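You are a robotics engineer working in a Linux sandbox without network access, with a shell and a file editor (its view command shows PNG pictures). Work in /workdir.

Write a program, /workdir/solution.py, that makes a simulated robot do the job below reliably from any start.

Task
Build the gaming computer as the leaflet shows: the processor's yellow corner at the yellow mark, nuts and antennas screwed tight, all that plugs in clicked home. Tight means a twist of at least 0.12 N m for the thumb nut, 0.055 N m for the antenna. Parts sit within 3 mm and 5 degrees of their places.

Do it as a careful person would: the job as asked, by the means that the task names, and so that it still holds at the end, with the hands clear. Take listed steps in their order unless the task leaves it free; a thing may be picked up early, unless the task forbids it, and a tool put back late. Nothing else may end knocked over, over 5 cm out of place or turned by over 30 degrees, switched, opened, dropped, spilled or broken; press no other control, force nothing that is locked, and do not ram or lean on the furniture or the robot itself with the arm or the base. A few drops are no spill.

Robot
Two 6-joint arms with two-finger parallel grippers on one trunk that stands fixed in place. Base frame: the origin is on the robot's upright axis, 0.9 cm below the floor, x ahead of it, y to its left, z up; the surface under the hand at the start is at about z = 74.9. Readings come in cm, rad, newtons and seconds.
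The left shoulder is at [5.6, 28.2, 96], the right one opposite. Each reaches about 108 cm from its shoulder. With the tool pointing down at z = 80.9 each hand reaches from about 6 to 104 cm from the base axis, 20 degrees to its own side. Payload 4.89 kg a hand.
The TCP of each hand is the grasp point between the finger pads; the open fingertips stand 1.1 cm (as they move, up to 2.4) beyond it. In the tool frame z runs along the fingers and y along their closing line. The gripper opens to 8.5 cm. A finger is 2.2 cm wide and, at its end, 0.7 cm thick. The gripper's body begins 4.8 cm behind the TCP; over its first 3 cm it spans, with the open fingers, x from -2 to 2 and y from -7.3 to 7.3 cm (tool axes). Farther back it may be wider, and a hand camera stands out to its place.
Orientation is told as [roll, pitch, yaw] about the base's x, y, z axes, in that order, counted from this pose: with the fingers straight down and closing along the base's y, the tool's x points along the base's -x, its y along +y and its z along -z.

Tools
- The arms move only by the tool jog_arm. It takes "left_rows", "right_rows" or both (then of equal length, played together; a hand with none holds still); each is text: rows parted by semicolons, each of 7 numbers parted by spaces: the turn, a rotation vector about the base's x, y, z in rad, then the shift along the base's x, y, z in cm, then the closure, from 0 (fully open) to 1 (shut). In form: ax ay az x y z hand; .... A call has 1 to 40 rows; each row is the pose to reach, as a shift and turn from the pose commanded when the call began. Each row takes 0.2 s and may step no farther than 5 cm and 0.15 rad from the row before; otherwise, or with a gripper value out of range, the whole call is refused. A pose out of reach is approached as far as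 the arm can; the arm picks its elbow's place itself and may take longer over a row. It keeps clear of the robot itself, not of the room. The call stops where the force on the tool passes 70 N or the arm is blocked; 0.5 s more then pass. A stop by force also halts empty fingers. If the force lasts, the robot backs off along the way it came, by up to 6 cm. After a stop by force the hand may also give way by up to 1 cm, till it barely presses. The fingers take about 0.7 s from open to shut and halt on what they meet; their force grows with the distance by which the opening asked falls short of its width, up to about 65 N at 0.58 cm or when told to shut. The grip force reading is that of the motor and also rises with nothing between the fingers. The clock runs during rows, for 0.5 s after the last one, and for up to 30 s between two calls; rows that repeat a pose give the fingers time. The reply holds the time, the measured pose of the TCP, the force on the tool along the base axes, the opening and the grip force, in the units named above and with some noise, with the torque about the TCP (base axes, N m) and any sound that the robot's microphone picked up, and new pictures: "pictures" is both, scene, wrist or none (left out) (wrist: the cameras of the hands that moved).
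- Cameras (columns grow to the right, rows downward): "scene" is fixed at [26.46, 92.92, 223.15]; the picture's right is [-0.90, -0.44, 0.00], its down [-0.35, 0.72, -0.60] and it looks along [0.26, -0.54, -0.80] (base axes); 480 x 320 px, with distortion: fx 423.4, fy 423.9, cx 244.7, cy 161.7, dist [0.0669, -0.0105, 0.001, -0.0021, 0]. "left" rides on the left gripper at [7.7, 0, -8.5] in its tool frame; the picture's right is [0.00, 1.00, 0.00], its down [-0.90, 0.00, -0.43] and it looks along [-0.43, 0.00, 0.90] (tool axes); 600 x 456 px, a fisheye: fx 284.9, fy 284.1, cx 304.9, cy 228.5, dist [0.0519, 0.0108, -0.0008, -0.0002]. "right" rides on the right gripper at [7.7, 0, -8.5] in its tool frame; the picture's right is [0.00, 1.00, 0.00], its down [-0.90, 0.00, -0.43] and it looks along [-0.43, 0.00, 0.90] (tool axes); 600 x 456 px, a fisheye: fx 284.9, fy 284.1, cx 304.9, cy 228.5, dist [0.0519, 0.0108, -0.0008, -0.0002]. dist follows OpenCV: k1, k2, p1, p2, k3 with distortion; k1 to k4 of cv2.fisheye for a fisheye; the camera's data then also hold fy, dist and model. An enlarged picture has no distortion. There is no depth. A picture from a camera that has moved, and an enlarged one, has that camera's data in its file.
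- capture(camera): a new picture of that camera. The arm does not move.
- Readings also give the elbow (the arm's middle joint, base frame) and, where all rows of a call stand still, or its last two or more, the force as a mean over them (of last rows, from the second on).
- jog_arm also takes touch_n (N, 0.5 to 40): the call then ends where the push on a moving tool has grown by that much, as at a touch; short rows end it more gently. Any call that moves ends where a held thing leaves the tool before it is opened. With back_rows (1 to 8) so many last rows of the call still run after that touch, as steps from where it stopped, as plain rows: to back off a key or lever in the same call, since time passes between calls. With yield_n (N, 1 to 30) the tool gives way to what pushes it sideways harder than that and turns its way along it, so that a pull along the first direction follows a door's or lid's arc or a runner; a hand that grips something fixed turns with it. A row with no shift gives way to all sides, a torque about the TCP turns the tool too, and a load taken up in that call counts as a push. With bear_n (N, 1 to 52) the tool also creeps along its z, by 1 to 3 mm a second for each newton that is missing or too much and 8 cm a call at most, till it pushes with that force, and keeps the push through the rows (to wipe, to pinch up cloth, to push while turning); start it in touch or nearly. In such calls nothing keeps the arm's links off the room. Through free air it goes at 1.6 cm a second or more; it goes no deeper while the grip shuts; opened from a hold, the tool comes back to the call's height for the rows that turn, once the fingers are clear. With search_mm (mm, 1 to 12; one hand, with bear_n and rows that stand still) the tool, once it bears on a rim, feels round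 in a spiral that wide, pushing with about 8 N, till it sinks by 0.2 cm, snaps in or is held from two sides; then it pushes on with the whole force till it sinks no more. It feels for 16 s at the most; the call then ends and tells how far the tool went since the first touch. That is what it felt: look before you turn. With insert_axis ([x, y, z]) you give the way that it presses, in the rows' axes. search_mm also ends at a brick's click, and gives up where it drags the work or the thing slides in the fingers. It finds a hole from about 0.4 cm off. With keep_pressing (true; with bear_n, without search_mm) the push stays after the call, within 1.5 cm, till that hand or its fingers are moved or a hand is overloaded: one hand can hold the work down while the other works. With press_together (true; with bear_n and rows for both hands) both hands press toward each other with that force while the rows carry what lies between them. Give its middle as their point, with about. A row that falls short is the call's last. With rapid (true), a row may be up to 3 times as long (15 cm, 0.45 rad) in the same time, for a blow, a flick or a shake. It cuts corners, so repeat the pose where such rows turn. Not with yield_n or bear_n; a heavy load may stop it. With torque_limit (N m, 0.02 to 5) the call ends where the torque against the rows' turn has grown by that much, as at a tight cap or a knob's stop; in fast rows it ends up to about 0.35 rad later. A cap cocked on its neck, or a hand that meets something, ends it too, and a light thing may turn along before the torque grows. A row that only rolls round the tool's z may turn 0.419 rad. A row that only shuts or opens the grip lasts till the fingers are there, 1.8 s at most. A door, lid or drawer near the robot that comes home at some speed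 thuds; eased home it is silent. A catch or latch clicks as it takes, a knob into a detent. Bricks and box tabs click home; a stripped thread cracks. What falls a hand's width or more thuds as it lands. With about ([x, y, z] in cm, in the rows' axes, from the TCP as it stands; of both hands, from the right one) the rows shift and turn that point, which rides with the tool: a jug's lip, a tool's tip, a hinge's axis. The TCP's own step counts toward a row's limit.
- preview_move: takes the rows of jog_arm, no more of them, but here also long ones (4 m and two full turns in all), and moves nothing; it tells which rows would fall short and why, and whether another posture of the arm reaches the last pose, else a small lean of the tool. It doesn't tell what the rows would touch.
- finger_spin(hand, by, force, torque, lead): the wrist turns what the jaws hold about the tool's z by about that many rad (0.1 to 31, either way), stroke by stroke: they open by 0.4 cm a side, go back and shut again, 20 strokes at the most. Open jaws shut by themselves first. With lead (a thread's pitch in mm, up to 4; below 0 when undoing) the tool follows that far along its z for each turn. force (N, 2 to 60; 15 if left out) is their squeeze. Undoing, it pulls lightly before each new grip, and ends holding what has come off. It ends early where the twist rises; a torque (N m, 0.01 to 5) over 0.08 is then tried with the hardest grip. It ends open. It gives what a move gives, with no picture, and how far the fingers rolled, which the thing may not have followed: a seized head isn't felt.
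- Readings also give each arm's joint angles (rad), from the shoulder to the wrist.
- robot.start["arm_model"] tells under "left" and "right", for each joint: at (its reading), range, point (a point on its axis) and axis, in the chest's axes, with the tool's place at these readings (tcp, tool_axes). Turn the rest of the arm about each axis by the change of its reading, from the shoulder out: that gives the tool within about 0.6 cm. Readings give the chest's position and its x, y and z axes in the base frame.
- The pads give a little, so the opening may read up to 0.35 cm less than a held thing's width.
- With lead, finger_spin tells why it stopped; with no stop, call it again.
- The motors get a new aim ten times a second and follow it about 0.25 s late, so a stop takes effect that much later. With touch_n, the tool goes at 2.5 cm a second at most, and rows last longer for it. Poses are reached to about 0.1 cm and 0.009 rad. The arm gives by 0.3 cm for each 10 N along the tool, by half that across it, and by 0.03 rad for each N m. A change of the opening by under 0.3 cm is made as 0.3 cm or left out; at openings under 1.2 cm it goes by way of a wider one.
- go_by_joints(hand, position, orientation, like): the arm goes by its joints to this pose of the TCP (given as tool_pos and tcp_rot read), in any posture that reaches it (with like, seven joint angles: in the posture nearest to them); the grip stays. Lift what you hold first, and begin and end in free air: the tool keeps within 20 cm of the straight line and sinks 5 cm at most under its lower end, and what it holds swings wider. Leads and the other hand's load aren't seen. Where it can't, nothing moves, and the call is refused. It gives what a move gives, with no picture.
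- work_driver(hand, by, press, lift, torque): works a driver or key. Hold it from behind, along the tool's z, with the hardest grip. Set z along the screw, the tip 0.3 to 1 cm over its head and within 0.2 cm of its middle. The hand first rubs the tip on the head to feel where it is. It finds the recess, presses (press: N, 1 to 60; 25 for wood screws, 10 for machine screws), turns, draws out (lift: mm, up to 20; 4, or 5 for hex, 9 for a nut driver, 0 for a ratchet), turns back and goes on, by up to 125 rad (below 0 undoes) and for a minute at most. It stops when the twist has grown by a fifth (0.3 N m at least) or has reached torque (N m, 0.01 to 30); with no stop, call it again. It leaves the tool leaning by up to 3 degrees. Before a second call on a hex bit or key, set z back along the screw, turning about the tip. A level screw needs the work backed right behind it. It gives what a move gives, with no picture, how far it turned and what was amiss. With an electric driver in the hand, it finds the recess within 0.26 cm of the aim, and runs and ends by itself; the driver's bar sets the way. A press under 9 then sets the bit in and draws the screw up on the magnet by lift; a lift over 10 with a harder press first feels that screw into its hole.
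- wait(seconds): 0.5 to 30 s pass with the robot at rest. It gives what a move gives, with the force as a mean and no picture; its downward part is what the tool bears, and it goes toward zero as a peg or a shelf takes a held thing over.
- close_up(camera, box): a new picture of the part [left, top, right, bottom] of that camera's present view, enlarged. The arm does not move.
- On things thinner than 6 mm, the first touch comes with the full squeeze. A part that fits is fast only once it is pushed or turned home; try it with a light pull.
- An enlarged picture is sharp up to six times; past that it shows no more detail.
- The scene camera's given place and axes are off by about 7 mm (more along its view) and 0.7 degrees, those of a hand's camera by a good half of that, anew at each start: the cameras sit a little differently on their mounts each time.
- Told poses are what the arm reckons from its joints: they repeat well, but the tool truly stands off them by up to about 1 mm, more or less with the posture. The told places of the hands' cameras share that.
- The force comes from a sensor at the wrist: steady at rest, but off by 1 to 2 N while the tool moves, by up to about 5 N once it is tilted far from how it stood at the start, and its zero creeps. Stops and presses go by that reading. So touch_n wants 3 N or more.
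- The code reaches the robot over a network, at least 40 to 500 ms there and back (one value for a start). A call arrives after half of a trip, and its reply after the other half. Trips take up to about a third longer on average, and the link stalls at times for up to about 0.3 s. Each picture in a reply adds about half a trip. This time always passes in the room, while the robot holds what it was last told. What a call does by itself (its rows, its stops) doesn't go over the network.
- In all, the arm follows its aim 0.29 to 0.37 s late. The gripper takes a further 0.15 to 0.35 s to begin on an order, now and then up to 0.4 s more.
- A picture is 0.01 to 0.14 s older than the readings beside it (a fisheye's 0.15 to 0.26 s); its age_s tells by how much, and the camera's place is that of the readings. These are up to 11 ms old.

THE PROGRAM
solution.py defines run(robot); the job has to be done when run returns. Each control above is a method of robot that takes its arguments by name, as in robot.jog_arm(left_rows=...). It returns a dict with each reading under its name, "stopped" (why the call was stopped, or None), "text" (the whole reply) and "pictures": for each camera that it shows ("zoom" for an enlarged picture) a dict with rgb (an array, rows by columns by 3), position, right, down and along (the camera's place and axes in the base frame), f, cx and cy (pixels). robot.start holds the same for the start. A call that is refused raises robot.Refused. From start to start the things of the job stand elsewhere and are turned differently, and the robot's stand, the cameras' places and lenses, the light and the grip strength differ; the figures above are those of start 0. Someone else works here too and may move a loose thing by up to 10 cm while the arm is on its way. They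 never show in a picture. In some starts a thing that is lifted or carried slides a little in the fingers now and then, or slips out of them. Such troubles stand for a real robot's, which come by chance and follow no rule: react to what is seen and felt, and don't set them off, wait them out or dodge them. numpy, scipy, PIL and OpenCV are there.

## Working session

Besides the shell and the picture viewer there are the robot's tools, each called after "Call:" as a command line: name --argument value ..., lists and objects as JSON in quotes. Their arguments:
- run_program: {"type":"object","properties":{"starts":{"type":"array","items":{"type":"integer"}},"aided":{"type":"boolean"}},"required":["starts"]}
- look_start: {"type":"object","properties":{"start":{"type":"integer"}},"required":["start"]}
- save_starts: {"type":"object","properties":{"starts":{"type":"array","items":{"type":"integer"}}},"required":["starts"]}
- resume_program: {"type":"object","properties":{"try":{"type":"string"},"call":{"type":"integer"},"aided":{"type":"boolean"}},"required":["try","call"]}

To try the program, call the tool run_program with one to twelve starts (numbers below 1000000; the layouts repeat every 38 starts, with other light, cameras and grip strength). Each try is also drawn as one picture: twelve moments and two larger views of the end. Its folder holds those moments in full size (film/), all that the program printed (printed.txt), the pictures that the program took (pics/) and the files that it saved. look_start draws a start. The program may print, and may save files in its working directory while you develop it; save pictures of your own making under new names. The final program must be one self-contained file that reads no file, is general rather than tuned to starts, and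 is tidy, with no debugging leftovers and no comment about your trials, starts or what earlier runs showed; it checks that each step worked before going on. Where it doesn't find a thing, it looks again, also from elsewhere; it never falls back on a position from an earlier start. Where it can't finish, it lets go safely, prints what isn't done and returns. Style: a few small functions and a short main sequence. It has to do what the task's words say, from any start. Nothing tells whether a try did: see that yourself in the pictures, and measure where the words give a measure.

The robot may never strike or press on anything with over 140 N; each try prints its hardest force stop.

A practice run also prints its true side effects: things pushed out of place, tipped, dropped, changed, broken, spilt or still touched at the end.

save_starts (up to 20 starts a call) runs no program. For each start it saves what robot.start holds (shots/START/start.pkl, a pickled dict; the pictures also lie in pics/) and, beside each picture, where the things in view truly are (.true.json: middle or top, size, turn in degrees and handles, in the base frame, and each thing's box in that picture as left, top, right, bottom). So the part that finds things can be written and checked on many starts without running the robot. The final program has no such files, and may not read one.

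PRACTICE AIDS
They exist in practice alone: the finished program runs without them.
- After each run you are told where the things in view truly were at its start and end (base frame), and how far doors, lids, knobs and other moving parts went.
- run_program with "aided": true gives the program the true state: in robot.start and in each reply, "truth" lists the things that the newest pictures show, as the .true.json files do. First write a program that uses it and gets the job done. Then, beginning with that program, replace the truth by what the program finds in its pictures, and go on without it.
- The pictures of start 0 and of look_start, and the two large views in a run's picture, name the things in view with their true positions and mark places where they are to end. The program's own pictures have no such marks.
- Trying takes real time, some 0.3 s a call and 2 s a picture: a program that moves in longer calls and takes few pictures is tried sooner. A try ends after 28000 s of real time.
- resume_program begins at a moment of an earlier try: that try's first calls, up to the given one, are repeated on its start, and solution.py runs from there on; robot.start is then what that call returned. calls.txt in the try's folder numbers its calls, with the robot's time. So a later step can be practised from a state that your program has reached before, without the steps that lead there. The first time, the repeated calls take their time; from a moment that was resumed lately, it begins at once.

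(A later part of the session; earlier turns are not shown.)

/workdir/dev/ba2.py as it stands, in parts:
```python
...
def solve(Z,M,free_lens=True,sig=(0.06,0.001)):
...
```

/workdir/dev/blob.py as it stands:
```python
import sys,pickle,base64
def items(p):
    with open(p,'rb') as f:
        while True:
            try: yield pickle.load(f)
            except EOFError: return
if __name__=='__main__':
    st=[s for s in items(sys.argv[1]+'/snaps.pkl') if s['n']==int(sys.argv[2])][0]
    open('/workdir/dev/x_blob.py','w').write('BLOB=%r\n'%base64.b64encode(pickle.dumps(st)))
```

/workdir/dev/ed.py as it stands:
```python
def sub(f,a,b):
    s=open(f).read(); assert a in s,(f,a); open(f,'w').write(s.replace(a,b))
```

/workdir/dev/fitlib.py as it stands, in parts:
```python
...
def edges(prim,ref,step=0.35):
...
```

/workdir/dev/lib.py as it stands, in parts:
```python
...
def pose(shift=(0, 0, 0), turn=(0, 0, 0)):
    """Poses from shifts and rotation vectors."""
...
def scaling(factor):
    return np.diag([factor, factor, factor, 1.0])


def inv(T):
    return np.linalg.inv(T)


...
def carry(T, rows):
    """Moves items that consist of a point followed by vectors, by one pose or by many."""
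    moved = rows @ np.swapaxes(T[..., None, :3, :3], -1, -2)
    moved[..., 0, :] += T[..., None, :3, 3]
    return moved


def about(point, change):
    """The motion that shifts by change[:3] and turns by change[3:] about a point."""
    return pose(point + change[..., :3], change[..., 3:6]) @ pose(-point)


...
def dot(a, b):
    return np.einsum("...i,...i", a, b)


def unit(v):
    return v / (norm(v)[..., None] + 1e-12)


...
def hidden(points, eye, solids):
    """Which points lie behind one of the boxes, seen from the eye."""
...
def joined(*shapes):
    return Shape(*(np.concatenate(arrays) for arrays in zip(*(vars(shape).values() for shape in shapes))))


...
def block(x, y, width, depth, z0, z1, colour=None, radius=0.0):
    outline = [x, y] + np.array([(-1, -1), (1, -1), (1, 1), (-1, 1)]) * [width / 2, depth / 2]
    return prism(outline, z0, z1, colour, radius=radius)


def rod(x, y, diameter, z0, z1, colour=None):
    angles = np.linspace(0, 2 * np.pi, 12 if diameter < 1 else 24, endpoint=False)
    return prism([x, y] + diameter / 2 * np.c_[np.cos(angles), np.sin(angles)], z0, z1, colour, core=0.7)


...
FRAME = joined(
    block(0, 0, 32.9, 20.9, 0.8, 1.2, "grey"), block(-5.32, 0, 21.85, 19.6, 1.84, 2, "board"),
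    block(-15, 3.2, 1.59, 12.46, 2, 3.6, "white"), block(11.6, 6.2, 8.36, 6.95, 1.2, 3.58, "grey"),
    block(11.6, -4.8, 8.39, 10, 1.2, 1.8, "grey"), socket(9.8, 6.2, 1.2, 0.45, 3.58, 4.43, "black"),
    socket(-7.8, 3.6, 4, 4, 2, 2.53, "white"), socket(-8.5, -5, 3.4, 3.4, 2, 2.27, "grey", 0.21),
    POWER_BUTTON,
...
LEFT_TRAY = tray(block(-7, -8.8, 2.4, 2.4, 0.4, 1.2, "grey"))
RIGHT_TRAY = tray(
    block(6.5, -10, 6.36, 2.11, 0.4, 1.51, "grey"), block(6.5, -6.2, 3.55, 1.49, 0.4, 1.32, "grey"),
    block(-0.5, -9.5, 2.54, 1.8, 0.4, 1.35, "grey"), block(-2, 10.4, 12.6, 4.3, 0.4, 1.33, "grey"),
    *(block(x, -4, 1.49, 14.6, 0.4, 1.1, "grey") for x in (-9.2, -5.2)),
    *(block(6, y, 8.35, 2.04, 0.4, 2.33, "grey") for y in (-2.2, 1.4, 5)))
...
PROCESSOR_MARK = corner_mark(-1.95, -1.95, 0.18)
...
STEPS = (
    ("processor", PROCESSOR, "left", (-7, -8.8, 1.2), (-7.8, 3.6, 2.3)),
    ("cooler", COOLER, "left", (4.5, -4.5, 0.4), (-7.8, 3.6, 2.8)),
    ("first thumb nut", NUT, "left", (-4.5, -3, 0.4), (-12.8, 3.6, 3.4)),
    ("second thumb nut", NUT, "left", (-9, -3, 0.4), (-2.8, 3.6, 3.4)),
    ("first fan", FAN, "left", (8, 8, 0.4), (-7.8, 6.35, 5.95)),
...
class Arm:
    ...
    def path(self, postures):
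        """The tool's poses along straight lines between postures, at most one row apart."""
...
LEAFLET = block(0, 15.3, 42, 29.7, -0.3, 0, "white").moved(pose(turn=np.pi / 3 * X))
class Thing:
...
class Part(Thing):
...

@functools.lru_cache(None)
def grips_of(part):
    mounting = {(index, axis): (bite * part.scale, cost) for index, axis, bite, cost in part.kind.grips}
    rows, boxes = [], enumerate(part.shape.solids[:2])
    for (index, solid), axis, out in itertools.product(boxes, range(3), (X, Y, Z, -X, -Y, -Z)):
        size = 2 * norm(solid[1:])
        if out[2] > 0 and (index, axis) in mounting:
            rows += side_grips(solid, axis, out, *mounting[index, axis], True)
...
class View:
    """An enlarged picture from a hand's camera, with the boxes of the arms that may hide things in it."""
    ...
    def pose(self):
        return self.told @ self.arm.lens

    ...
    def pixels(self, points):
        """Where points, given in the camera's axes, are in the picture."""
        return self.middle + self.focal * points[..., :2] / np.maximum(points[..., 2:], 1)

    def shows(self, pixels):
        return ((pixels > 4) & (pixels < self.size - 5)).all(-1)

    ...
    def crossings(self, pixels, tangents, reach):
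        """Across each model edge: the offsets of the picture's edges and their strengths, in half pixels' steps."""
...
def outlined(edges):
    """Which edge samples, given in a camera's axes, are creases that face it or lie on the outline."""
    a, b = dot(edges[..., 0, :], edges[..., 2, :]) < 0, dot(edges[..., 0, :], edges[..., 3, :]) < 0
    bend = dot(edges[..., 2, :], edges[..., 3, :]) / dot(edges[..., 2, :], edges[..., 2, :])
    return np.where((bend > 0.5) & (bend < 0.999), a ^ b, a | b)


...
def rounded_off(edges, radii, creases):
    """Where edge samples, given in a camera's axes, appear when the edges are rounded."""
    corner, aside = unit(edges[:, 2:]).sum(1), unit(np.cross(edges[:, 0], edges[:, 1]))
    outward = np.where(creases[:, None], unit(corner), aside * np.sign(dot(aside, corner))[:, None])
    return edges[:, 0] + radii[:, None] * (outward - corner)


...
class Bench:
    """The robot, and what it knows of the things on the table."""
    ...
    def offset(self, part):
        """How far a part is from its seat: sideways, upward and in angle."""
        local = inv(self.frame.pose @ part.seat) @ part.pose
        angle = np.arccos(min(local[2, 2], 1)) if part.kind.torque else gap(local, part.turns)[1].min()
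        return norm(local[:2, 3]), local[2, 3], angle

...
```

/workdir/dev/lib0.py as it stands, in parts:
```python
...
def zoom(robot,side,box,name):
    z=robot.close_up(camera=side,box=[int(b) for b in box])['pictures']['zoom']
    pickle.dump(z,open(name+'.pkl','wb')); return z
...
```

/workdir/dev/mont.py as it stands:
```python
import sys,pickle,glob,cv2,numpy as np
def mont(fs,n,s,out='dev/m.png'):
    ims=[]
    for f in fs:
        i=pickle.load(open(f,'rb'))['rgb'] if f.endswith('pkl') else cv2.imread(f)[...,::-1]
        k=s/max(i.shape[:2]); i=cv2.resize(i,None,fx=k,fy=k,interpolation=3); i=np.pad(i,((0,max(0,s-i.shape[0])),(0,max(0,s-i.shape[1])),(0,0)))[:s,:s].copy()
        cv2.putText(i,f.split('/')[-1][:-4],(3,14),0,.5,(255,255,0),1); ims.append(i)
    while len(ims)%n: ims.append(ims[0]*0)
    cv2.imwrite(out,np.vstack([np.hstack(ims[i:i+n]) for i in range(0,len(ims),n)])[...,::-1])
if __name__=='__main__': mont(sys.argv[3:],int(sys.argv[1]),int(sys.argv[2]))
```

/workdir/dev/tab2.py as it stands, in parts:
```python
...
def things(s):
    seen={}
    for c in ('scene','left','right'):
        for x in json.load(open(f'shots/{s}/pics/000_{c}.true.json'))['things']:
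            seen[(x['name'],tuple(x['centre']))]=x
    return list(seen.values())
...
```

```bash
cd /workdir && sed -n 10,125p runs/017_start0/log.txt | cut -c1-220
```

```text
18 51s l 16 [74.7 4.81 89.82] F [-.4 -.5 0.] Mz .06 w 8.52 .1 
20 56s l 17 [65.24 -8.81 102.66] F [-.9 1.1 -1.6] Mz -.09 w 8.52 .0 
22 60s l 14 [77.83 2.63 90.38] F [.5 .2 -1.2] Mz .02 w 8.52 .1 
adjust .44 .42 .37 .49 .45 .50 .45 .49 .65 .73 k .9934 TRUE [-.02 -.01 -.4] tilt 0
adjust .44 .42 .38 .48 .45 .50 .45 .49 .65 .75 k .9934 TRUE [-.02 -0. -.4] tilt 0
===== processor 24
snap 24
plan left mount .6 z [0. 0. -1.] w 2.96
25 75s l 33 [71.72 38.49 89.16] F [.8 -.9 -1.2] Mz -.01 w 3.72 .0 
watch processor .66/1.41 [-.05 .02 -.01] [0. -0. -.2] TRUE [-.08 .01 .05] tilt 0
27 78s l 4 [71.71 38.56 80.89] F [0. .2 -.7] Mz -.01 w 3.72 .0 
watch processor .54/1.25 .54/1.25 [-0. .01 .02] [-0. 0. -.2] TRUE [-.08 0. .03] tilt 0
29 80s l 2 [71.71 38.55 79.34] F [.5 .1 -.4] Mz .02 w 3.72 .0 
30 83s l 10 touch_n=4 [71.72 38.53 78.54] F [.5 0. 2.3] Mz .01 w 3.72 .9 
31 85s l 2 [71.73 38.57 78.65] F [1. -2. 4.2] Mz .03 w 2.95 18.5 
32 87s l 7 [71.68 38.56 81.49] F [-.1 -.3 -1.3] Mz .0 w 2.95 18.3 
33 91s l 14 [81.38 9.94 89.42] F [0. .1 -.8] Mz .0 w 2.95 18.2 
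watch frame .52/.83 [.03 .06 .05] [0. 0. -0.] TRUE [-.05 -.06 -.45] tilt 0
watch processor .61/1.13 .62/1.14 [0. -0. -.03] [-0. -.1 -.1] TRUE [-.09 .04 -0.] tilt 0
35 94s l 4 [81.36 10.01 81.56] F [.2 -.3 -.8] Mz .01 w 2.95 18.4 
watch frame .52/.63 [-.03 -.06 .03] [0. 0. -0.] TRUE [-.02 -.01 -.48] tilt 0
watch processor .58/1.14 .64/1.19 [0. -0. .02] [-.6 -0. -0.] TRUE [-.07 .07 .04] tilt 0
37 96s l 3 [81.34 9.9 80.51] F [.5 0. -.5] Mz .01 w 2.95 17.7 
38 98s l 6 bear_n=8 [81.36 9.87 79.77] F [-1. .5 8.3] Mz -.04 w 2.95 18.5 
height [.03 -.05 0.]
39 100s l 2 [81.37 9.88 79.76] F [.6 .3 -.3] Mz -.01 w 3.72 .1 
40 102s l 3 [81.37 9.87 80.26] F [.6 -.1 -.6] Mz .0 w 3.72 .1 
41 103s l 2 [81.36 9.9 81.71] F [0. -.3 -1.2] Mz -.01 w 3.72 .0 
watch frame .61/.72 [-0. -0. -.05] [0. 0. .1] TRUE [-.02 -0. -.42] tilt 0
watch processor .69/1.38 [.03 -.06 -.07] [-0. -.1 .1] TRUE [-.06 .02 0.] tilt 0
offset [.07 -.07 0.] True
===== cooler 42
snap 42
plan left mount .0 z [0. 0. -1.] w 5.46
43 109s l 18 [75.53 27.05 88.8] F [.7 -.2 .2] Mz .0 w 6.19 .2 
watch cooler .53/.95 .56/.96 [-.09 .02 .11] [-0. -.2 -.2] TRUE [-.07 -.01 -.15] tilt 0
45 111s l 4 [75.43 27.06 82.74] F [.4 0. -.3] Mz -.02 w 6.19 .0 
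watch cooler .56/.95 .54/.93 [-.01 -.01 .05] [-.1 0. -0.] TRUE [-.05 -0. -.21] tilt 0
47 114s l 2 [75.43 27.05 81.23] F [.4 0. -.3] Mz .0 w 6.19 .1 
48 116s l 7 touch_n=4 [75.37 26.99 79.08] F [.5 0. 0.] Mz .02 w 6.19 .1 
49 119s l 2 [75.37 26.99 79.1] F [.3 0. -.1] Mz .01 w 5.47 64.6 
50 121s l 7 [75.41 27.03 82.01] F [.8 .2 -3.1] Mz .0 w 5.47 64.0 
51 125s l 11 [81.22 9.96 90.59] F [.3 .2 -3.] Mz .0 w 5.47 63.6 
watch frame .59/1.05 [.02 -0. -.04] [0. 0. -0.] TRUE [-.03 -0. -.38] tilt 0
watch cooler .62/.97 .54/.90 [-.01 .01 -.05] [-0. -0. -.2] TRUE [-.09 .03 -.14] tilt 0
53 127s l 4 [81.25 9.99 84.47] F [.5 -.1 -2.8] Mz .0 w 5.47 64.6 
watch frame .55/.71 [.01 -.02 .06] [0. 0. -0.] TRUE [-.04 .02 -.44] tilt 0
watch cooler .69/1.04 .62/.97 [-0. -0. .04] [-.1 .2 -0.] TRUE [-.01 0. -.16] tilt 1
55 130s l 3 [81.26 9.96 83.41] F [.3 -.1 -2.8] Mz .01 w 5.47 64.2 
56 132s l 6 bear_n=8 [81.23 9.95 81.47] F [-1.6 -.1 2.4] Mz -.02 w 5.47 63.9 
height [.08 .08 .01]
57 134s l 2 [81.23 9.97 81.46] F [.3 -.4 -.2] Mz .01 w 6.19 .1 
58 136s l 4 [81.24 9.97 83.53] F [.3 -.5 -.9] Mz .0 w 6.19 .1 
59 137s l 2 [81.26 9.97 84.96] F [-.1 -.2 -.8] Mz .0 w 6.19 .0 
watch frame .56/.70 [-.01 .02 -.01] [0. 0. 0.] TRUE [-.04 -0. -.43] tilt 0
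watch cooler .59/1.00 .57/.98 [-.04 .05 .07] [-.3 -.4 .3] TRUE [-.11 -.08 -.13] tilt 0
offset [.05 .07 .01] True
===== first thumb nut 60
snap 60
plan left mount .0 z [0. 0. -1.] w 1.87
61 143s l 16 [77.39 35.83 89.29] F [.2 .2 -.3] Mz .01 w 2.59 .1 
watch first thumb nut .46/.75 .48/.78 [-.05 .09 -0.] [0. 0. -0.] TRUE [-.13 -.05 .01] tilt 0
63 145s l 4 [77.36 35.9 84.01] F [.4 -.4 -.2] Mz .0 w 2.59 .1 
watch first thumb nut .49/.78 .46/.78 [0. -.02 -.02] [0. -0. -0.] TRUE [-.13 -.04 .03] tilt 0
65 147s l 2 [77.37 35.93 82.39] F [.4 -.5 .3] Mz .02 w 2.59 .1 
66 149s l 5 touch_n=4 [77.36 35.92 80.83] F [.6 -.2 -.1] Mz .01 w 2.59 .2 
67 151s l 2 [77.37 35.92 80.83] F [.5 -.2 .6] Mz .01 w 1.85 65.2 
68 153s l 7 [77.35 35.93 83.83] F [0. -.1 -1.5] Mz .0 w 1.85 64.8 
69 156s l 8 [81.38 14.83 92.47] F [-.2 .2 -1.2] Mz .0 w 1.85 64.4 
watch frame .50/.73 [0. .04 .01] [0. 0. -0.] TRUE [-.04 -.04 -.44] tilt 0
watch first thumb nut .57/1.11 .68/1.23 [.03 -.13 -.19] [.7 .9 0.] TRUE [-.12 .07 .18] tilt 1
71 159s l 4 [81.31 15.07 86.77] F [.2 -.1 .1] Mz .01 w 1.8 65.0 
watch frame .52/.58 .51/.60 [-.04 -0. .02] [0. 0. 0.] TRUE [0. -.04 -.46] tilt 0
watch first thumb nut .74/1.27 .76/1.27 [-.01 .01 -.01] [-.2 .1 -0.] TRUE [-.11 .18 .18] tilt 1
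73 161s l 3 [81.21 15.04 85.71] F [.5 -.4 -.5] Mz .0 w 1.8 64.3 
74 163s l 6 bear_n=8 [81.23 14.97 84.24] F [-.5 -1.6 9.] Mz .01 w 1.8 64.3 
height [.1 .14 0.]
75 166s l 2 [81.23 14.97 84.24] F [.2 -.1 -.2] Mz .01 w 2.47 .1 
76 167s l 3 [81.25 15.05 85.28] F [.1 -.4 -1.] Mz .0 w 2.47 .1 
77 168s l 2 [81.27 15.06 86.76] F [.4 -.2 -1.2] Mz -.02 w 2.47 .0 
watch frame .50/.56 .51/.59 [0. .07 -.07] [0. 0. .3] TRUE [-.1 -.1 -.4] tilt 0
watch first thumb nut .77/1.36 [.02 -.09 .28] [.2 -0. -0.] TRUE [-.1 -.02 .14] tilt 0
offset [.09 .28 0.] False
snap 78
79 176s l 26 [81.27 15.04 91.06] F [.2 -.1 -.3] Mz -.01 w 2.47 .0 
watch first thumb nut .72/1.25 .78/1.32 [.04 .11 0.] [-0. -0. -0.] TRUE [-.11 -.23 .27] tilt 0
81 178s l 3 [81.26 15.12 87.19] F [.2 .3 -.1] Mz .01 w 2.47 .2 
watch first thumb nut .60/1.10 .71/1.20 [-0. -.01 .08] [-0. -0. -0.] TRUE [-.11 -.22 .19] tilt 0
83 180s l 2 [81.28 15.11 85.7] F [.1 .1 -.5] Mz .02 w 2.47 .0 
84 182s l 5 touch_n=4 [81.27 15.12 84.08] F [.2 -.5 -.2] Mz -.01 w 2.47 .1 
85 184s l 2 [81.29 15.11 84.1] F [1. -.3 0.] Mz .0 w 1.85 8.1 
86 191s l 31 [81.21 14.92 84.04] F [-2.3 -4.5 1.2] Mz .01 w 1.8 6.6 
87 193s l 2 [81.21 14.92 84.04] F [.5 -.3 .1] Mz .0 w 2.57 .0 
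stroke .009 sq .15 30
88 200s l 30 [81.39 15.3 84.11] F [.5 .1 -.5] Mz -.02 w 2.57 .0 
89 202s l 2 [81.35 15.31 84.11] F [.1 0. -.4] Mz .0 w 1.87 16.8 
90 209s l 31 [81.11 14.8 84.09] F [-4.7 -6.6 -.3] Mz .01 w 1.87 16.6 
91 211s l 2 [81.11 14.8 84.08] F [.8 -.1 -.5] Mz .0 w 2.59 .0 
stroke .006 sq .15 30
92 218s l 30 [81.5 15.47 84.1] F [.2 -.3 -.8] Mz -.01 w 2.59 .1 
93 220s l 2 [81.39 15.47 84.09] F [-2.3 .9 -.3] Mz -.01 w 1.75 2.1 
94 222s l 4 [81.55 15.43 85.91] F [.2 -.2 -1.4] Mz .01 w 2.52 .1 
95 223s l 2 [81.52 15.44 87.36] F [.6 -.1 -.8] Mz -.01 w 2.52 .1 
watch frame .57/.61 [.03 .12 -.06] [0. 0. -.1] TRUE [-.13 -.12 -.34] tilt 0
watch first thumb nut .83/1.37 [-.04 -.02 -.05] [-.4 0. -0.] TRUE [-.11 -.21 .2] tilt 0
offset [.06 .19 .01] False
TROUBLE 96 first thumb nut the jaws did not get it
snap 96
97 228s l 19 [64.67 -9.92 105.01] F [-.8 1. -2.3] Mz -.08 w 2.52 .0 
98 231s l 2 [64.68 -9.92 105.01] F [-1.2 1.1 -2.2] Mz -.1 w 8.52 .1 
100 238s l 19 [85.72 28.73 99.64] F [1.5 -1.7 .7] Mz -.18 w 8.52 .0 
102 247s l 39 [79.53 12.84 103.65] F [.2 .6 -1.2] Mz .02 w 8.52 .1 
sharpen .49/1.02 .46/.98 .47/1.00 .23/.60 .26/.51 .48/1.00 .27/.73 .24/.56 [81.29 15.1 80.86] up [-0. -0. 1.] TRUE [-.09 -.1 -.06] tilt 0
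104 272s l 34 [78.08 17.97 92.79] F [.1 -1.6 1.5] Mz .03 w 8.52 .1 
106 276s l 15 [79.68 10.23 92.49] F [-.9 1.1 -1.4] Mz -.09 w 8.52 .1 
sharpen .67/1.29 .68/1.30 .67/1.30 .30/.38 .28/.48 .67/1.29 .27/.42 .31/.52 [81.3 15.07 80.93] up [0. -0. 1.] TRUE [-.1 -.07 -.13] tilt 0
```

```bash
cd /workdir && sed -n 84,94p runs/017_start0/calls.txt | cut -c1-260; grep -n "stroke\|TROUBLE\|offset\|height" runs/017_start5/log.txt | head -30
```

```text
84 181.8 s jog_arm
85 183.6 s jog_arm
86 190.7 s jog_arm
87 192.9 s jog_arm
88 199.8 s jog_arm
89 201.8 s jog_arm
90 208.9 s jog_arm
91 211.1 s jog_arm
92 218.0 s jog_arm
93 219.8 s jog_arm
94 221.6 s jog_arm
34:height [.05 .02 0.]
40:offset [.02 .02 .02] True
60:height [.03 .02 .01]
66:offset [.05 .03 .01] True
86:height [.02 .28 .01]
92:offset [.42 .67 .01] False
93:TROUBLE 78 first thumb nut it does not sit right
122:height [.06 .27 0.]
128:offset [.03 .31 .01] False
141:offset [.05 .26 .01] False
142:TROUBLE 118 first thumb nut the jaws did not get it
164:stroke .043 sq .15 15
171:offset [.06 .2 .01] False
172:TROUBLE 145 first thumb nut the jaws did not get it
196:offset [.12 .17 .01] False
197:TROUBLE 168 first thumb nut the jaws did not get it
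221:offset [.15 .17 .01] False
222:TROUBLE 191 first thumb nut the jaws did not get it
246:offset [.23 .1 .01] False
247:TROUBLE 214 first thumb nut the jaws did not get it
271:offset [.22 .12 .01] False
272:TROUBLE 237 first thumb nut the jaws did not get it
296:offset [.17 .15 .01] False
297:TROUBLE 260 first thumb nut the jaws did not get it
321:offset [.21 .13 .01] False
322:TROUBLE 283 first thumb nut the jaws did not get it
```

```bash
cd /workdir && sed -n 76,93p runs/017_start5/log.txt | cut -c1-200;  sed -n 128,170p runs/017_start5/log.txt | cut -c1-200; python dev/mont.py 4 400 runs/017_start5/w00{70,72,78}_nut.jpg runs/017_start0/w00{70,72,78,80,82}_nut.jpg
```

```text
67 131s l 2 [77. 43.64 79.25] F [-1. .2 .6] Mz .03 w 1.88 59.5 
68 133s l 7 [76.99 43.63 82.23] F [-.6 .3 -.9] Mz -.01 w 1.88 60.1 
69 137s l 15 [93.78 -.86 90.84] F [-.7 .2 .1] Mz .03 w 1.88 59.7 
watch frame .52/.76 [.02 -.04 -.03] [0. 0. -0.] TRUE [-.03 .11 -.45] tilt 0
watch first thumb nut .39/.86 .53/1.02 [.19 -.13 -.2] [-.5 .4 -0.] TRUE [-.24 .19 .09] tilt 1
71 139s l 4 [93.58 -.8 85.07] F [-.4 -.7 .9] Mz .09 w 1.88 59.5 
watch frame .37/.44 .44/.53 [.02 -.02 0.] [0. 0. 0.] TRUE [-.05 .14 -.45] tilt 0
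watch first thumb nut .58/1.11 .78/1.33 [-.07 .04 .09] [-.1 .5 0.] TRUE [-.18 .15 .08] tilt 1
73 141s l 3 [93.7 -.83 83.94] F [-.2 -1. -.3] Mz .07 w 1.88 60.0 
74 143s l 6 bear_n=8 [93.68 -.89 82.55] F [1.4 -3. 3.3] Mz .05 w 1.88 59.6 
height [.02 .28 .01]
75 144s l 2 [93.68 -.9 82.54] F [-.6 -.1 .5] Mz .04 w 2.56 .0 
76 146s l 3 [93.68 -.88 83.7] F [-.5 -.7 -.2] Mz .06 w 2.56 .0 
77 147s l 2 [93.66 -.88 85.27] F [-1. -.9 -.2] Mz .09 w 2.56 .1 
watch frame .41/.46 .54/.58 [.26 -.35 -.46] [0. 0. .1] TRUE [-.51 .48 .01] tilt 0
watch first thumb nut .37/.93 .80/1.38 [-.25 .31 .67] [.2 .4 -.1] TRUE [-.24 .14 .06] tilt 0
offset [.42 .67 .01] False
TROUBLE 78 first thumb nut it does not sit right
offset [.03 .31 .01] False
snap 108
109 236s r 15 [93.77 -1.7 89.27] F [.3 .3 -.5] Mz .08 w 2.56 .1 
watch first thumb nut .64/1.10 .74/1.22 [.01 .13 .06] [-.2 .1 -.3] TRUE [-.01 -.17 .04] tilt 0
111 238s r 3 [93.81 -1.53 85.51] F [0. .4 -.2] Mz .04 w 2.56 .0 
watch first thumb nut .60/1.08 .65/1.11 [-.02 -.04 .08] [0. 0. -0.] TRUE [.01 -.13 -.03] tilt 0
113 239s r 2 [93.77 -1.53 83.94] F [-.2 .9 -.4] Mz .03 w 2.56 .1 
114 241s r 5 touch_n=4 [93.78 -1.55 82.41] F [-.2 .6 -.7] Mz .03 w 2.56 .1 
115 242s r 2 [93.8 -1.57 82.41] F [.8 .1 -.6] Mz .03 w 1.84 2.7 
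116 244s r 4 [93.79 -1.55 84.18] F [-.5 .6 -1.2] Mz -.01 w 2.6 .1 
117 245s r 2 [93.79 -1.56 85.66] F [-.3 1.1 -.6] Mz .0 w 2.6 .1 
watch frame .39/.48 .38/.46 [-.07 -.04 -0.] [0. 0. .4] TRUE [.03 -.01 -.47] tilt 0
watch first thumb nut .79/1.34 [.06 -.03 -.03] [-.2 0. -0.] TRUE [-.01 -.15 0.] tilt 0
offset [.05 .26 .01] False
TROUBLE 118 first thumb nut the jaws did not get it
snap 118
119 251s r 24 [41.99 -51.95 112.01] F [.3 .7 -.3] Mz .0 w 2.6 .2 
120 257s l 25 [68.78 -8.04 103.84] F [-1.5 .7 .4] Mz -.06 w 8.52 .0 
122 265s l 25 [41.95 52.02 112.02] F [.6 -.7 .5] Mz .0 w 8.52 .0 
123 271s r 28 [82.3 8.11 97.6] F [1.1 -.9 -1.6] Mz -.06 w 2.6 .1 
124 273s r 2 [82.3 8.1 97.62] F [1.1 -1. -1.4] Mz -.06 w 8.52 .1 
126 280s r 28 [88.9 -14.82 97.67] F [-.2 .9 -1.2] Mz .03 w 8.52 .2 
sharpen .49/.94 .48/.93 .48/.93 .26/.49 .22/.38 .48/.93 .23/.42 .20/.39 [93.96 -1.09 79.03] up [0. -0. 1.] TRUE [.04 -.01 -.13] tilt 0
128 303s r 31 [90.97 -9.06 88.48] F [-1.4 1.1 -.6] Mz -.03 w 8.52 .0 
130 307s r 16 [89.9 .34 91.02] F [1.1 -.9 -1.6] Mz -.05 w 8.52 .1 
sharpen .53/1.01 .52/.99 .52/.97 .35/.48 .20/.40 .53/.99 .24/.40 .23/.35 [94. -1.12 78.99] up [.01 -.01 1.] TRUE [-0. .02 -.09] tilt 0
snap 131
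132 320s r 20 [93.77 -1.74 89.28] F [-.7 1. -1.7] Mz -.04 w 2.6 .1 
watch first thumb nut .59/1.07 .72/1.17 [.09 .21 .02] [-0. 0. -0.] TRUE [-.02 -.23 .09] tilt 0
134 322s r 3 [93.78 -1.52 85.42] F [-.2 .9 -.7] Mz .03 w 2.6 .0 
watch first thumb nut .71/1.19 .77/1.24 [-.02 -.07 .09] [-0. 0. -0.] TRUE [0. -.16 0.] tilt 0
136 324s r 2 [93.76 -1.52 83.89] F [-.3 1.1 -.5] Mz .04 w 2.6 .0 
137 325s r 5 touch_n=4 [93.76 -1.52 82.36] F [-.5 .4 -.5] Mz .03 w 2.6 .0 
138 327s r 2 [93.79 -1.54 82.36] F [-.2 .5 -.5] Mz .05 w 1.8 5.4 
139 331s r 16 [93.35 -.84 82.32] F [3. -3.9 .6] Mz -.02 w 1.76 2.1 
140 332s r 2 [93.34 -.71 82.28] F [1.7 -.5 -.5] Mz -.04 w 2.52 .1 
stroke .043 sq .15 15
141 336s r 15 [93.78 -1.58 82.4] F [0. 1. -.3] Mz .04 w 2.52 .0 
142 337s r 2 [93.79 -1.57 82.39] F [.4 1.1 0.] Mz .03 w 1.76 .0 
143 339s r 4 [93.8 -1.55 84.12] F [0. .5 -1.3] Mz .03 w 2.56 .1 
144 340s r 2 [93.77 -1.54 85.61] F [.2 .7 -.9] Mz .05 w 2.56 .1 
watch frame .41/.50 .41/.45 [.01 .07 .01] [0. 0. .5] TRUE [.02 -.09 -.47] tilt 0
watch first thumb nut .80/1.39 [-.01 -.07 -.06] [-.7 .2 0.] TRUE [-.03 -.25 .05] tilt 0
```

View /workdir/dev/m.png

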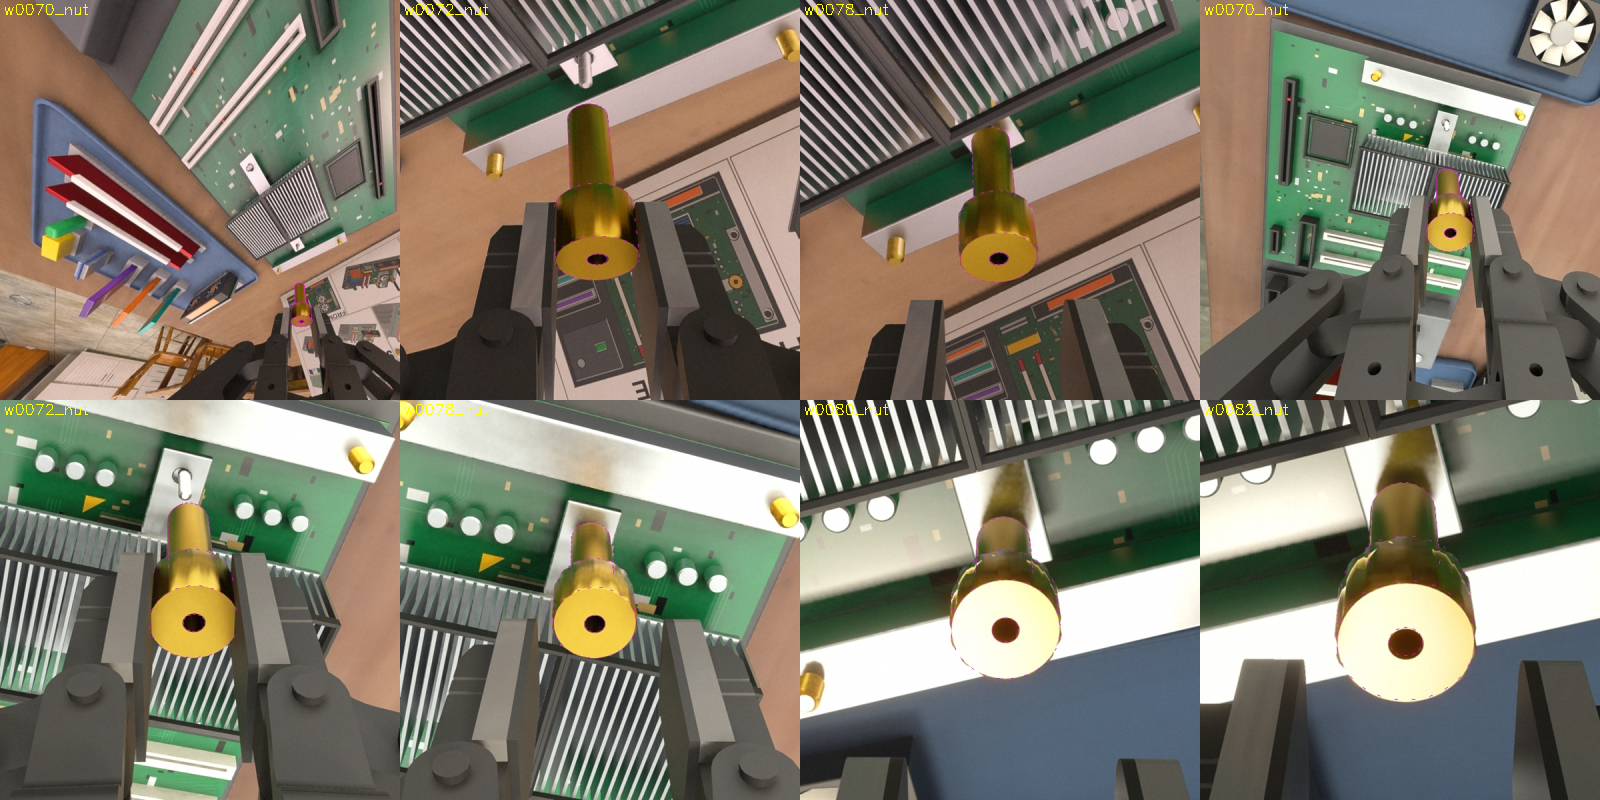

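```bash
cd /workdir && ls runs/017_start0/pics | head -8; ls runs/017_start0/pics | wc -l; cat > dev/cases.py <<'E'
import sys,os,glob,json,pickle,types
sys.path.insert(0,'/workdir/dev')
from lib import *
from blob import items
np.set_printoptions(precision=3,suppress=True,linewidth=200)
ARM=types.SimpleNamespace(lens=np.eye(4))
def view_of(run,v):
    n,P,f,m,bl=v; fs=glob.glob('%s/pics/%03d_*.png'%(run,n))+glob.glob('%s/pics/%03d_*.jpg'%(run,n))
    if not fs: return None
    V=View(dict(rgb=np.ascontiguousarray(cv2.imread(fs[0])[...,::-1]),f=f,cx=m[0],cy=m[1],right=P[:3,0],down=P[:3,1],along=P[:3,2],position=P[:3,3]),ARM,bl.astype(float)); V.n=n; return V
def bench_at(c):
    b=Bench.__new__(Bench); k=c['k']; P=c['poses']; b.arms=[]
    b.things=[Thing('frame',FRAME,k,P[0]),Thing('leaflet',LEAFLET,1,P[1]),Thing('left tray',LEFT_TRAY,k,P[2]),Thing('right tray',RIGHT_TRAY,k,P[3])]; b.frame=b.things[0]; b.trays=b.things[2:]
    b.parts=[Part(n,kd,b.things[2+(sd=='right')],a,s) for n,kd,sd,a,s in STEPS]; b.things+=b.parts
    for p,T in zip(b.parts,P[4:]):
        p.pose=T
        if b.offset(p)[0]<.5 and b.offset(p)[1]<.7: p.holder=b.frame; p.fast=True
    return b
def cases(run,name=''):
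    return [c for c in items(run+'/cases.pkl') if name in c['name']]
E
python - <<'E'
import sys; sys.path.insert(0,'/workdir/dev')
from cases import *
for c in cases('runs/017_start0','nut')[:8]: print(c['n'],[v[0] for v in c['views']],c['truth'][:1])
E
```

```text
000_left.json
000_left.png
000_right.json
000_right.png
000_scene.json
000_scene.png
003_zoom.json
003_zoom.png
194
62 [62] [{'name': 'thumb nut', 'centre': [77.4, 40.4, 77.5], 'size': [1.9, 1.9, 4.4], 'yaw': -93.0, 'tilt': 0, 'foot_top_z': [75.3, 79.7]}]
64 [62, 64] [{'name': 'thumb nut', 'centre': [77.4, 40.4, 77.5], 'size': [1.9, 1.9, 4.4], 'yaw': -93.0, 'tilt': 0, 'foot_top_z': [75.3, 79.7]}]
70 [70] [{'name': 'thumb nut', 'centre': [77.4, 40.4, 77.5], 'size': [1.9, 1.9, 4.4], 'yaw': -93.0, 'tilt': 0, 'foot_top_z': [75.3, 79.7]}]
72 [72] [{'name': 'thumb nut', 'centre': [77.4, 40.4, 77.5], 'size': [1.9, 1.9, 4.4], 'yaw': -93.0, 'tilt': 0, 'foot_top_z': [75.3, 79.7]}]
78 [78] [{'name': 'thumb nut', 'centre': [77.4, 40.4, 77.5], 'size': [1.9, 1.9, 4.4], 'yaw': -92.0, 'tilt': 0, 'foot_top_z': [75.3, 79.7]}]
80 [80] [{'name': 'thumb nut', 'centre': [77.4, 40.4, 77.5], 'size': [1.9, 1.9, 4.4], 'yaw': -92.0, 'tilt': 0, 'foot_top_z': [75.3, 79.7]}]
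82 [80, 82] [{'name': 'thumb nut', 'centre': [77.4, 40.4, 77.5], 'size': [1.9, 1.9, 4.4], 'yaw': -92.0, 'tilt': 0, 'foot_top_z': [75.3, 79.7]}]
96 [96] [{'name': 'thumb nut', 'centre': [77.4, 40.5, 77.5], 'size': [1.9, 1.9, 4.4], 'yaw': -92.0, 'tilt': 0, 'foot_top_z': [75.3, 79.7]}]
```

```bash
cd /workdir && python - <<'E'
import cv2,numpy as np
a=cv2.imread('runs/017_start5/pics/078_zoom.png')[160:440,170:420]
b=cv2.imread('runs/017_start0/pics/064_zoom.png')
c=cv2.imread('runs/017_start0/pics/078_zoom.png')[160:440,190:440]
print(b.shape)
b=b[100:480,130:470]
cv2.imwrite('dev/m.png',np.hstack([cv2.resize(i,(536,600),interpolation=2) for i in (a,b,c)]))
E
```

```text
[ WARN:0@0.007] global loadsave.cpp:275 findDecoder imread_('runs/017_start5/pics/078_zoom.png'): can't open/read file: check file path/integrity
Traceback (most recent call last):
  File "<stdin>", line 2, in <module>
TypeError: 'NoneType' object is not subscriptable
```

View /workdir/dev/m.png

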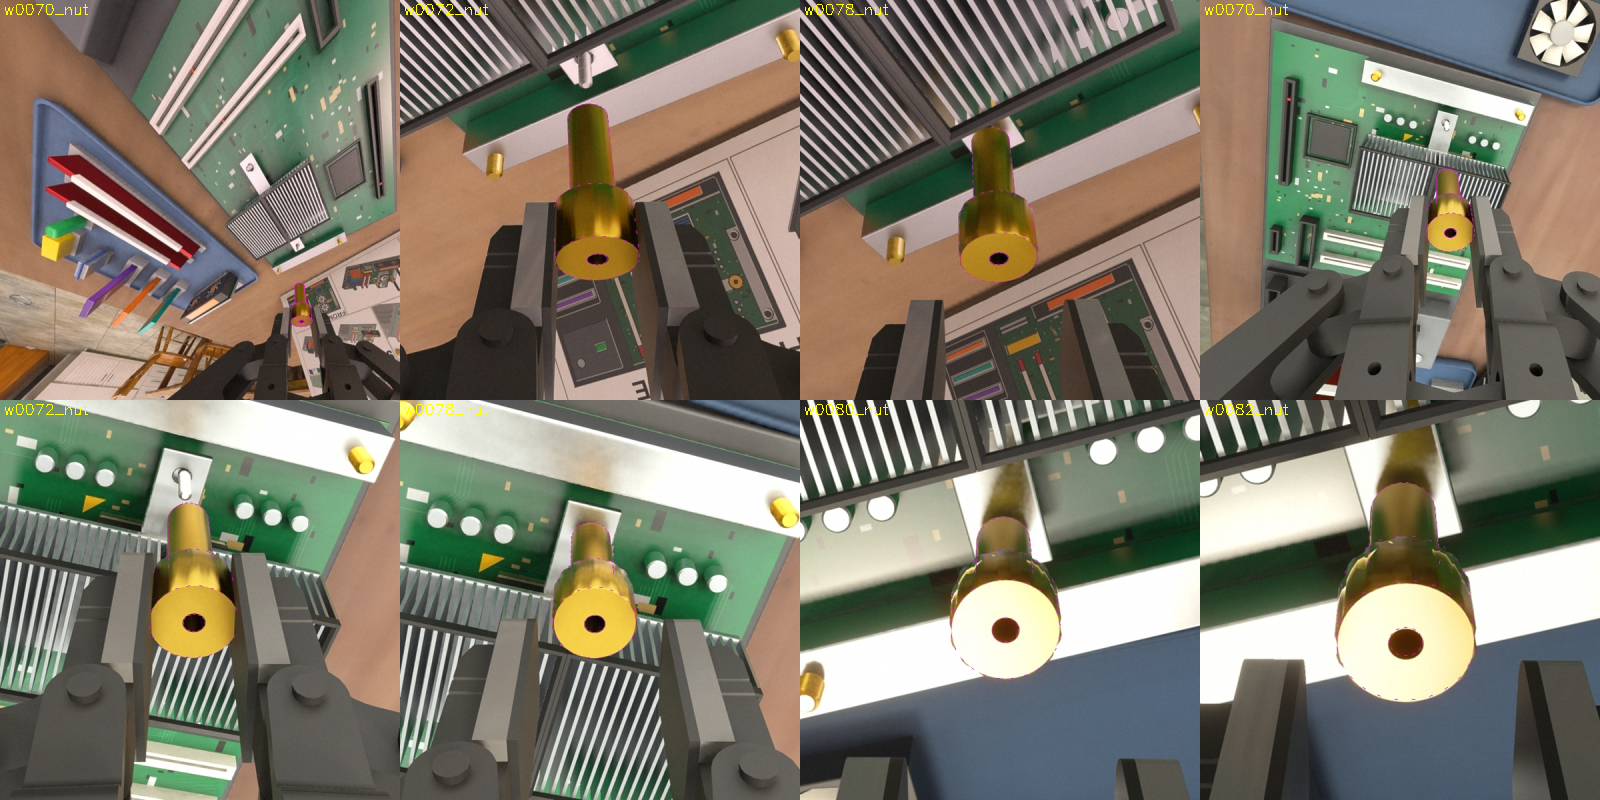

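```bash
cd /workdir && ls runs/017_start0/pics | grep png | sed -n 1,45p | tr '\n' ' '; grep close_up runs/017_start0/calls.txt | head -42 | cut -d' ' -f1 | tr '\n' ' '
```

```text
000_left.png 000_right.png 000_scene.png 003_zoom.png 004_zoom.png 009_zoom.png 012_zoom.png 015_zoom.png 017_zoom.png 019_zoom.png 023_zoom.png 026_zoom.png 029_zoom.png 031_zoom.png 032_zoom.png 035_zoom.png 037_zoom.png 045_zoom.png 047_zoom.png 054_zoom.png 057_zoom.png 060_zoom.png 068_zoom.png 070_zoom.png 077_zoom.png 080_zoom.png 082_zoom.png 089_zoom.png 091_zoom.png 099_zoom.png 101_zoom.png 104_zoom.png 121_zoom.png 125_zoom.png 127_zoom.png 130_zoom.png 133_zoom.png 135_zoom.png 138_zoom.png 140_zoom.png 146_zoom.png 150_zoom.png 152_zoom.png 154_zoom.png 157_zoom.png 3 4 7 9 11 13 14 17 19 21 23 24 26 28 34 36 42 44 46 52 54 60 62 64 70 72 78 80 82 96 99 101 103 105 107 109 111 117 120 122 124 126 
```

```bash
cd /workdir && python - <<'E'
import sys; sys.path.insert(0,'dev')
from ed import sub
sub('dev/cases.py','''def view_of(run,v):
    n,P,f,m,bl=v; fs=glob.glob('%s/pics/%03d_*.png'%(run,n))+glob.glob('%s/pics/%03d_*.jpg'%(run,n))
    if not fs: return None
''','''@functools.lru_cache(None)
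def files(run):
    ns=[int(l.split()[0]) for l in open(run+'/calls.txt') if 'close_up' in l]; fs=sorted(glob.glob(run+'/pics/*zoom.png'),key=lambda f:int(f.split('/')[-1].split('_')[0]))
    return dict(zip(ns[::-1],fs[::-1])) if 'resum' in run else dict(zip(ns,fs))
def view_of(run,v):
    n,P,f,m,bl=v; fs=[files(run)[n]]
''')
from cases import *
a=cv2.imread(files('runs/017_start5')[78])[160:440,170:420]
b=cv2.imread(files('runs/017_start0')[64])[100:480,130:470]
cv2.imwrite('dev/m.png',np.hstack([cv2.resize(i,(450,500),interpolation=2) for i in (a,b)]))
E
```

```text
(no output)
```

View /workdir/dev/m.png

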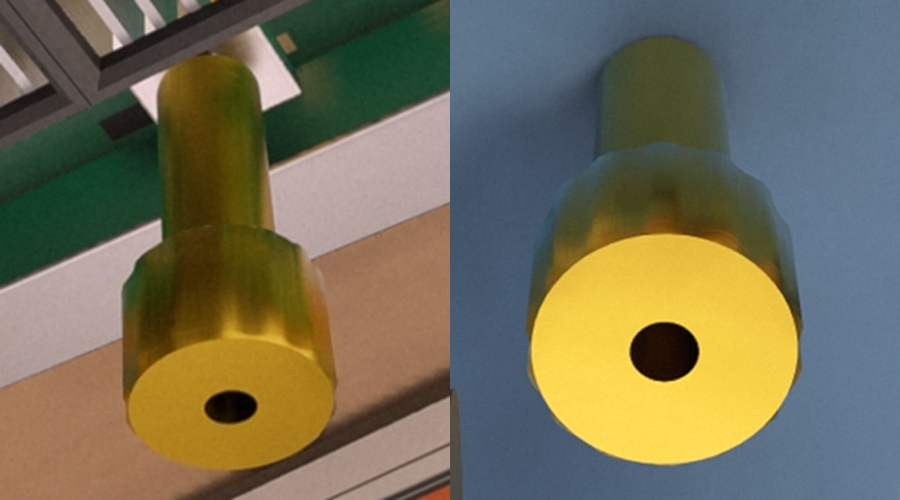

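```bash
cd /workdir && cat > dev/dims.py <<'E'
# fits free dimensions of a part model over recorded views; height of the part is taken from tray nest or seat
from cases import *
def groups(runs,name,seated=None):
    G=[]
    for run in runs:
        seen=set()
        for c in cases(run,name):
            b=bench_at(c); p=[t for t in b.things if t.name==c['name']][0]; step=[s for s in STEPS if s[0]==p.name][0]; P=p.pose.copy()
            if len(c['views'])==2 and p.holder is not b.frame and p.name not in seen and P[2,2]>.999:
                P[2,3]=b.trays[0].pose[2,3]+step[3][2]*c['k']; seen.add(p.name)
            elif seated is not None and len(c['views'])==1 and c['axes'] is None and p.holder is b.frame and p.name+'s' not in seen:
                P[2,3]=(b.frame.pose@p.seat)[2,3]+seated; seen.add(p.name+'s')
            else: continue
            G.append(([view_of(run,v) for v in c['views']],P,c['k'],np.concatenate([o.cores for o in b.things if o is not p]),run[-7:]+':%d'%c['n']))
    return G
def fit_dims(G,make,p0,sig=.1,zsig=.03):
    p=np.array(p0,float); n=len(p); X_=[np.zeros(6) for g in G]; ps=np.array([.3,.3,zsig,.003,.003,.02])
    for it,w in enumerate((4,3,2,1.5,1.2,1.2)):
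        base=make(*p); var=[make(*(p+1e-4*e)) for e in np.eye(n)]
        H=np.zeros((n+6*len(G),)*2); g_=np.zeros(len(H)); H[:n,:n]=np.eye(n)/sig**2; g_[:n]=(np.array(p0)-p)/sig**2; tot=[]
        for gi,(views,P,k,bl,tag) in enumerate(G):
            ix=np.r_[np.arange(n),n+6*gi+np.arange(6)]; H[ix[n:],ix[n:]]+=1/ps**2; g_[ix[n:]]-=X_[gi]/ps**2; sh=[]
            for v in views:
                def T(x): return inv(v.pose)@about(P[:3,3],x)@P@scaling(k)
                e=carry(T(X_[gi]),base.edges); seen=np.nonzero(outlined(e)&v.shows(v.pixels(e[:,0])))[0]; fc=dot(e[:,:1],e[:,2:])<0
                seen=seen[~hidden((e[:,0]+.03*(e[:,2:]*fc[...,None]).sum(1))[seen],np.zeros(3),np.concatenate([carry(T(X_[gi]),base.cores),carry(inv(v.pose),np.concatenate([bl,v.blockers]))]))]
                if len(seen)<5: continue
                def px(s,x):
                    if len(s.edges)!=len(base.edges): s=base
                    return v.pixels(rounded_off(carry(T(x),s.edges[seen]),s.radii[seen],fc[seen].all(1)))
                q=px(base,X_[gi]); t=unit(v.pixels(e[seen,0]+.01*e[seen,1])-v.pixels(e[seen,0])); nr=t[:,::-1]*[-1,1]
                J=np.array([dot(px(s,X_[gi])-q,nr) for s in var]+[dot(px(base,X_[gi]+1e-4*d)-q,nr) for d in np.eye(6)]).T/1e-4
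                off,st=v.crossings(q,t,20); d=np.hypot(.7,.02*v.focal/e[seen,0,2]); sc=st*np.exp(-.5*(off/(w*d[:,None]))**2); j=sc.argmax(1); r=off[np.arange(len(j)),j]; wt=sc.max(1)/d**2*.15
                H[np.ix_(ix,ix)]+=J.T@(J*wt[:,None]); g_[ix]+=J.T@(wt*r); sh.append(sc.max(1).mean())
            tot.append(np.mean(sh))
        d=np.linalg.solve(H,g_); p+=d[:n]; X_=[x+d[n+6*i:n+6*i+6] for i,x in enumerate(X_)]
    print('dims',p,'+-',np.sqrt(np.diag(inv(H)))[:n],'share %.2f'%np.mean(tot),len(G),'dz',np.array([x[2] for x in X_]).round(2))
    return p
E
python - <<'E'
import sys; sys.path.insert(0,'/workdir/dev')
from dims import *
R=['runs/017_start0','runs/017_start5']
fit_dims(groups(R,'nut',.3),lambda a,b,c,d,e,f:joined(rod(0,0,a,b,e,'gold'),rod(0,0,c,0,b,'gold'),rod(0,0,d,e,e)),[1.82,3,1.1,.46,4.4,0])
fit_dims(groups(R,'proc',0),lambda a,b,c,d,e,f:joined(block(0,0,a,b,e,c,'white',f),block(0,0,d,d,0,e,'board'),PROCESSOR_MARK),[3.56,2.98,.5,4,.17,.08])
E
```

```text
dims [1.842 3.01  1.078 0.471 4.432 0.   ] +- [0.01  0.032 0.014 0.016 0.023 0.1  ] share 0.77 4 dz [0.   0.   0.01 0.01]
dims [3.609 2.952 0.472 3.996 0.156 0.083] +- [0.041 0.015 0.027 0.011 0.021 0.067] share 0.85 4 dz [ 0.01 -0.01 -0.02  0.02]
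```

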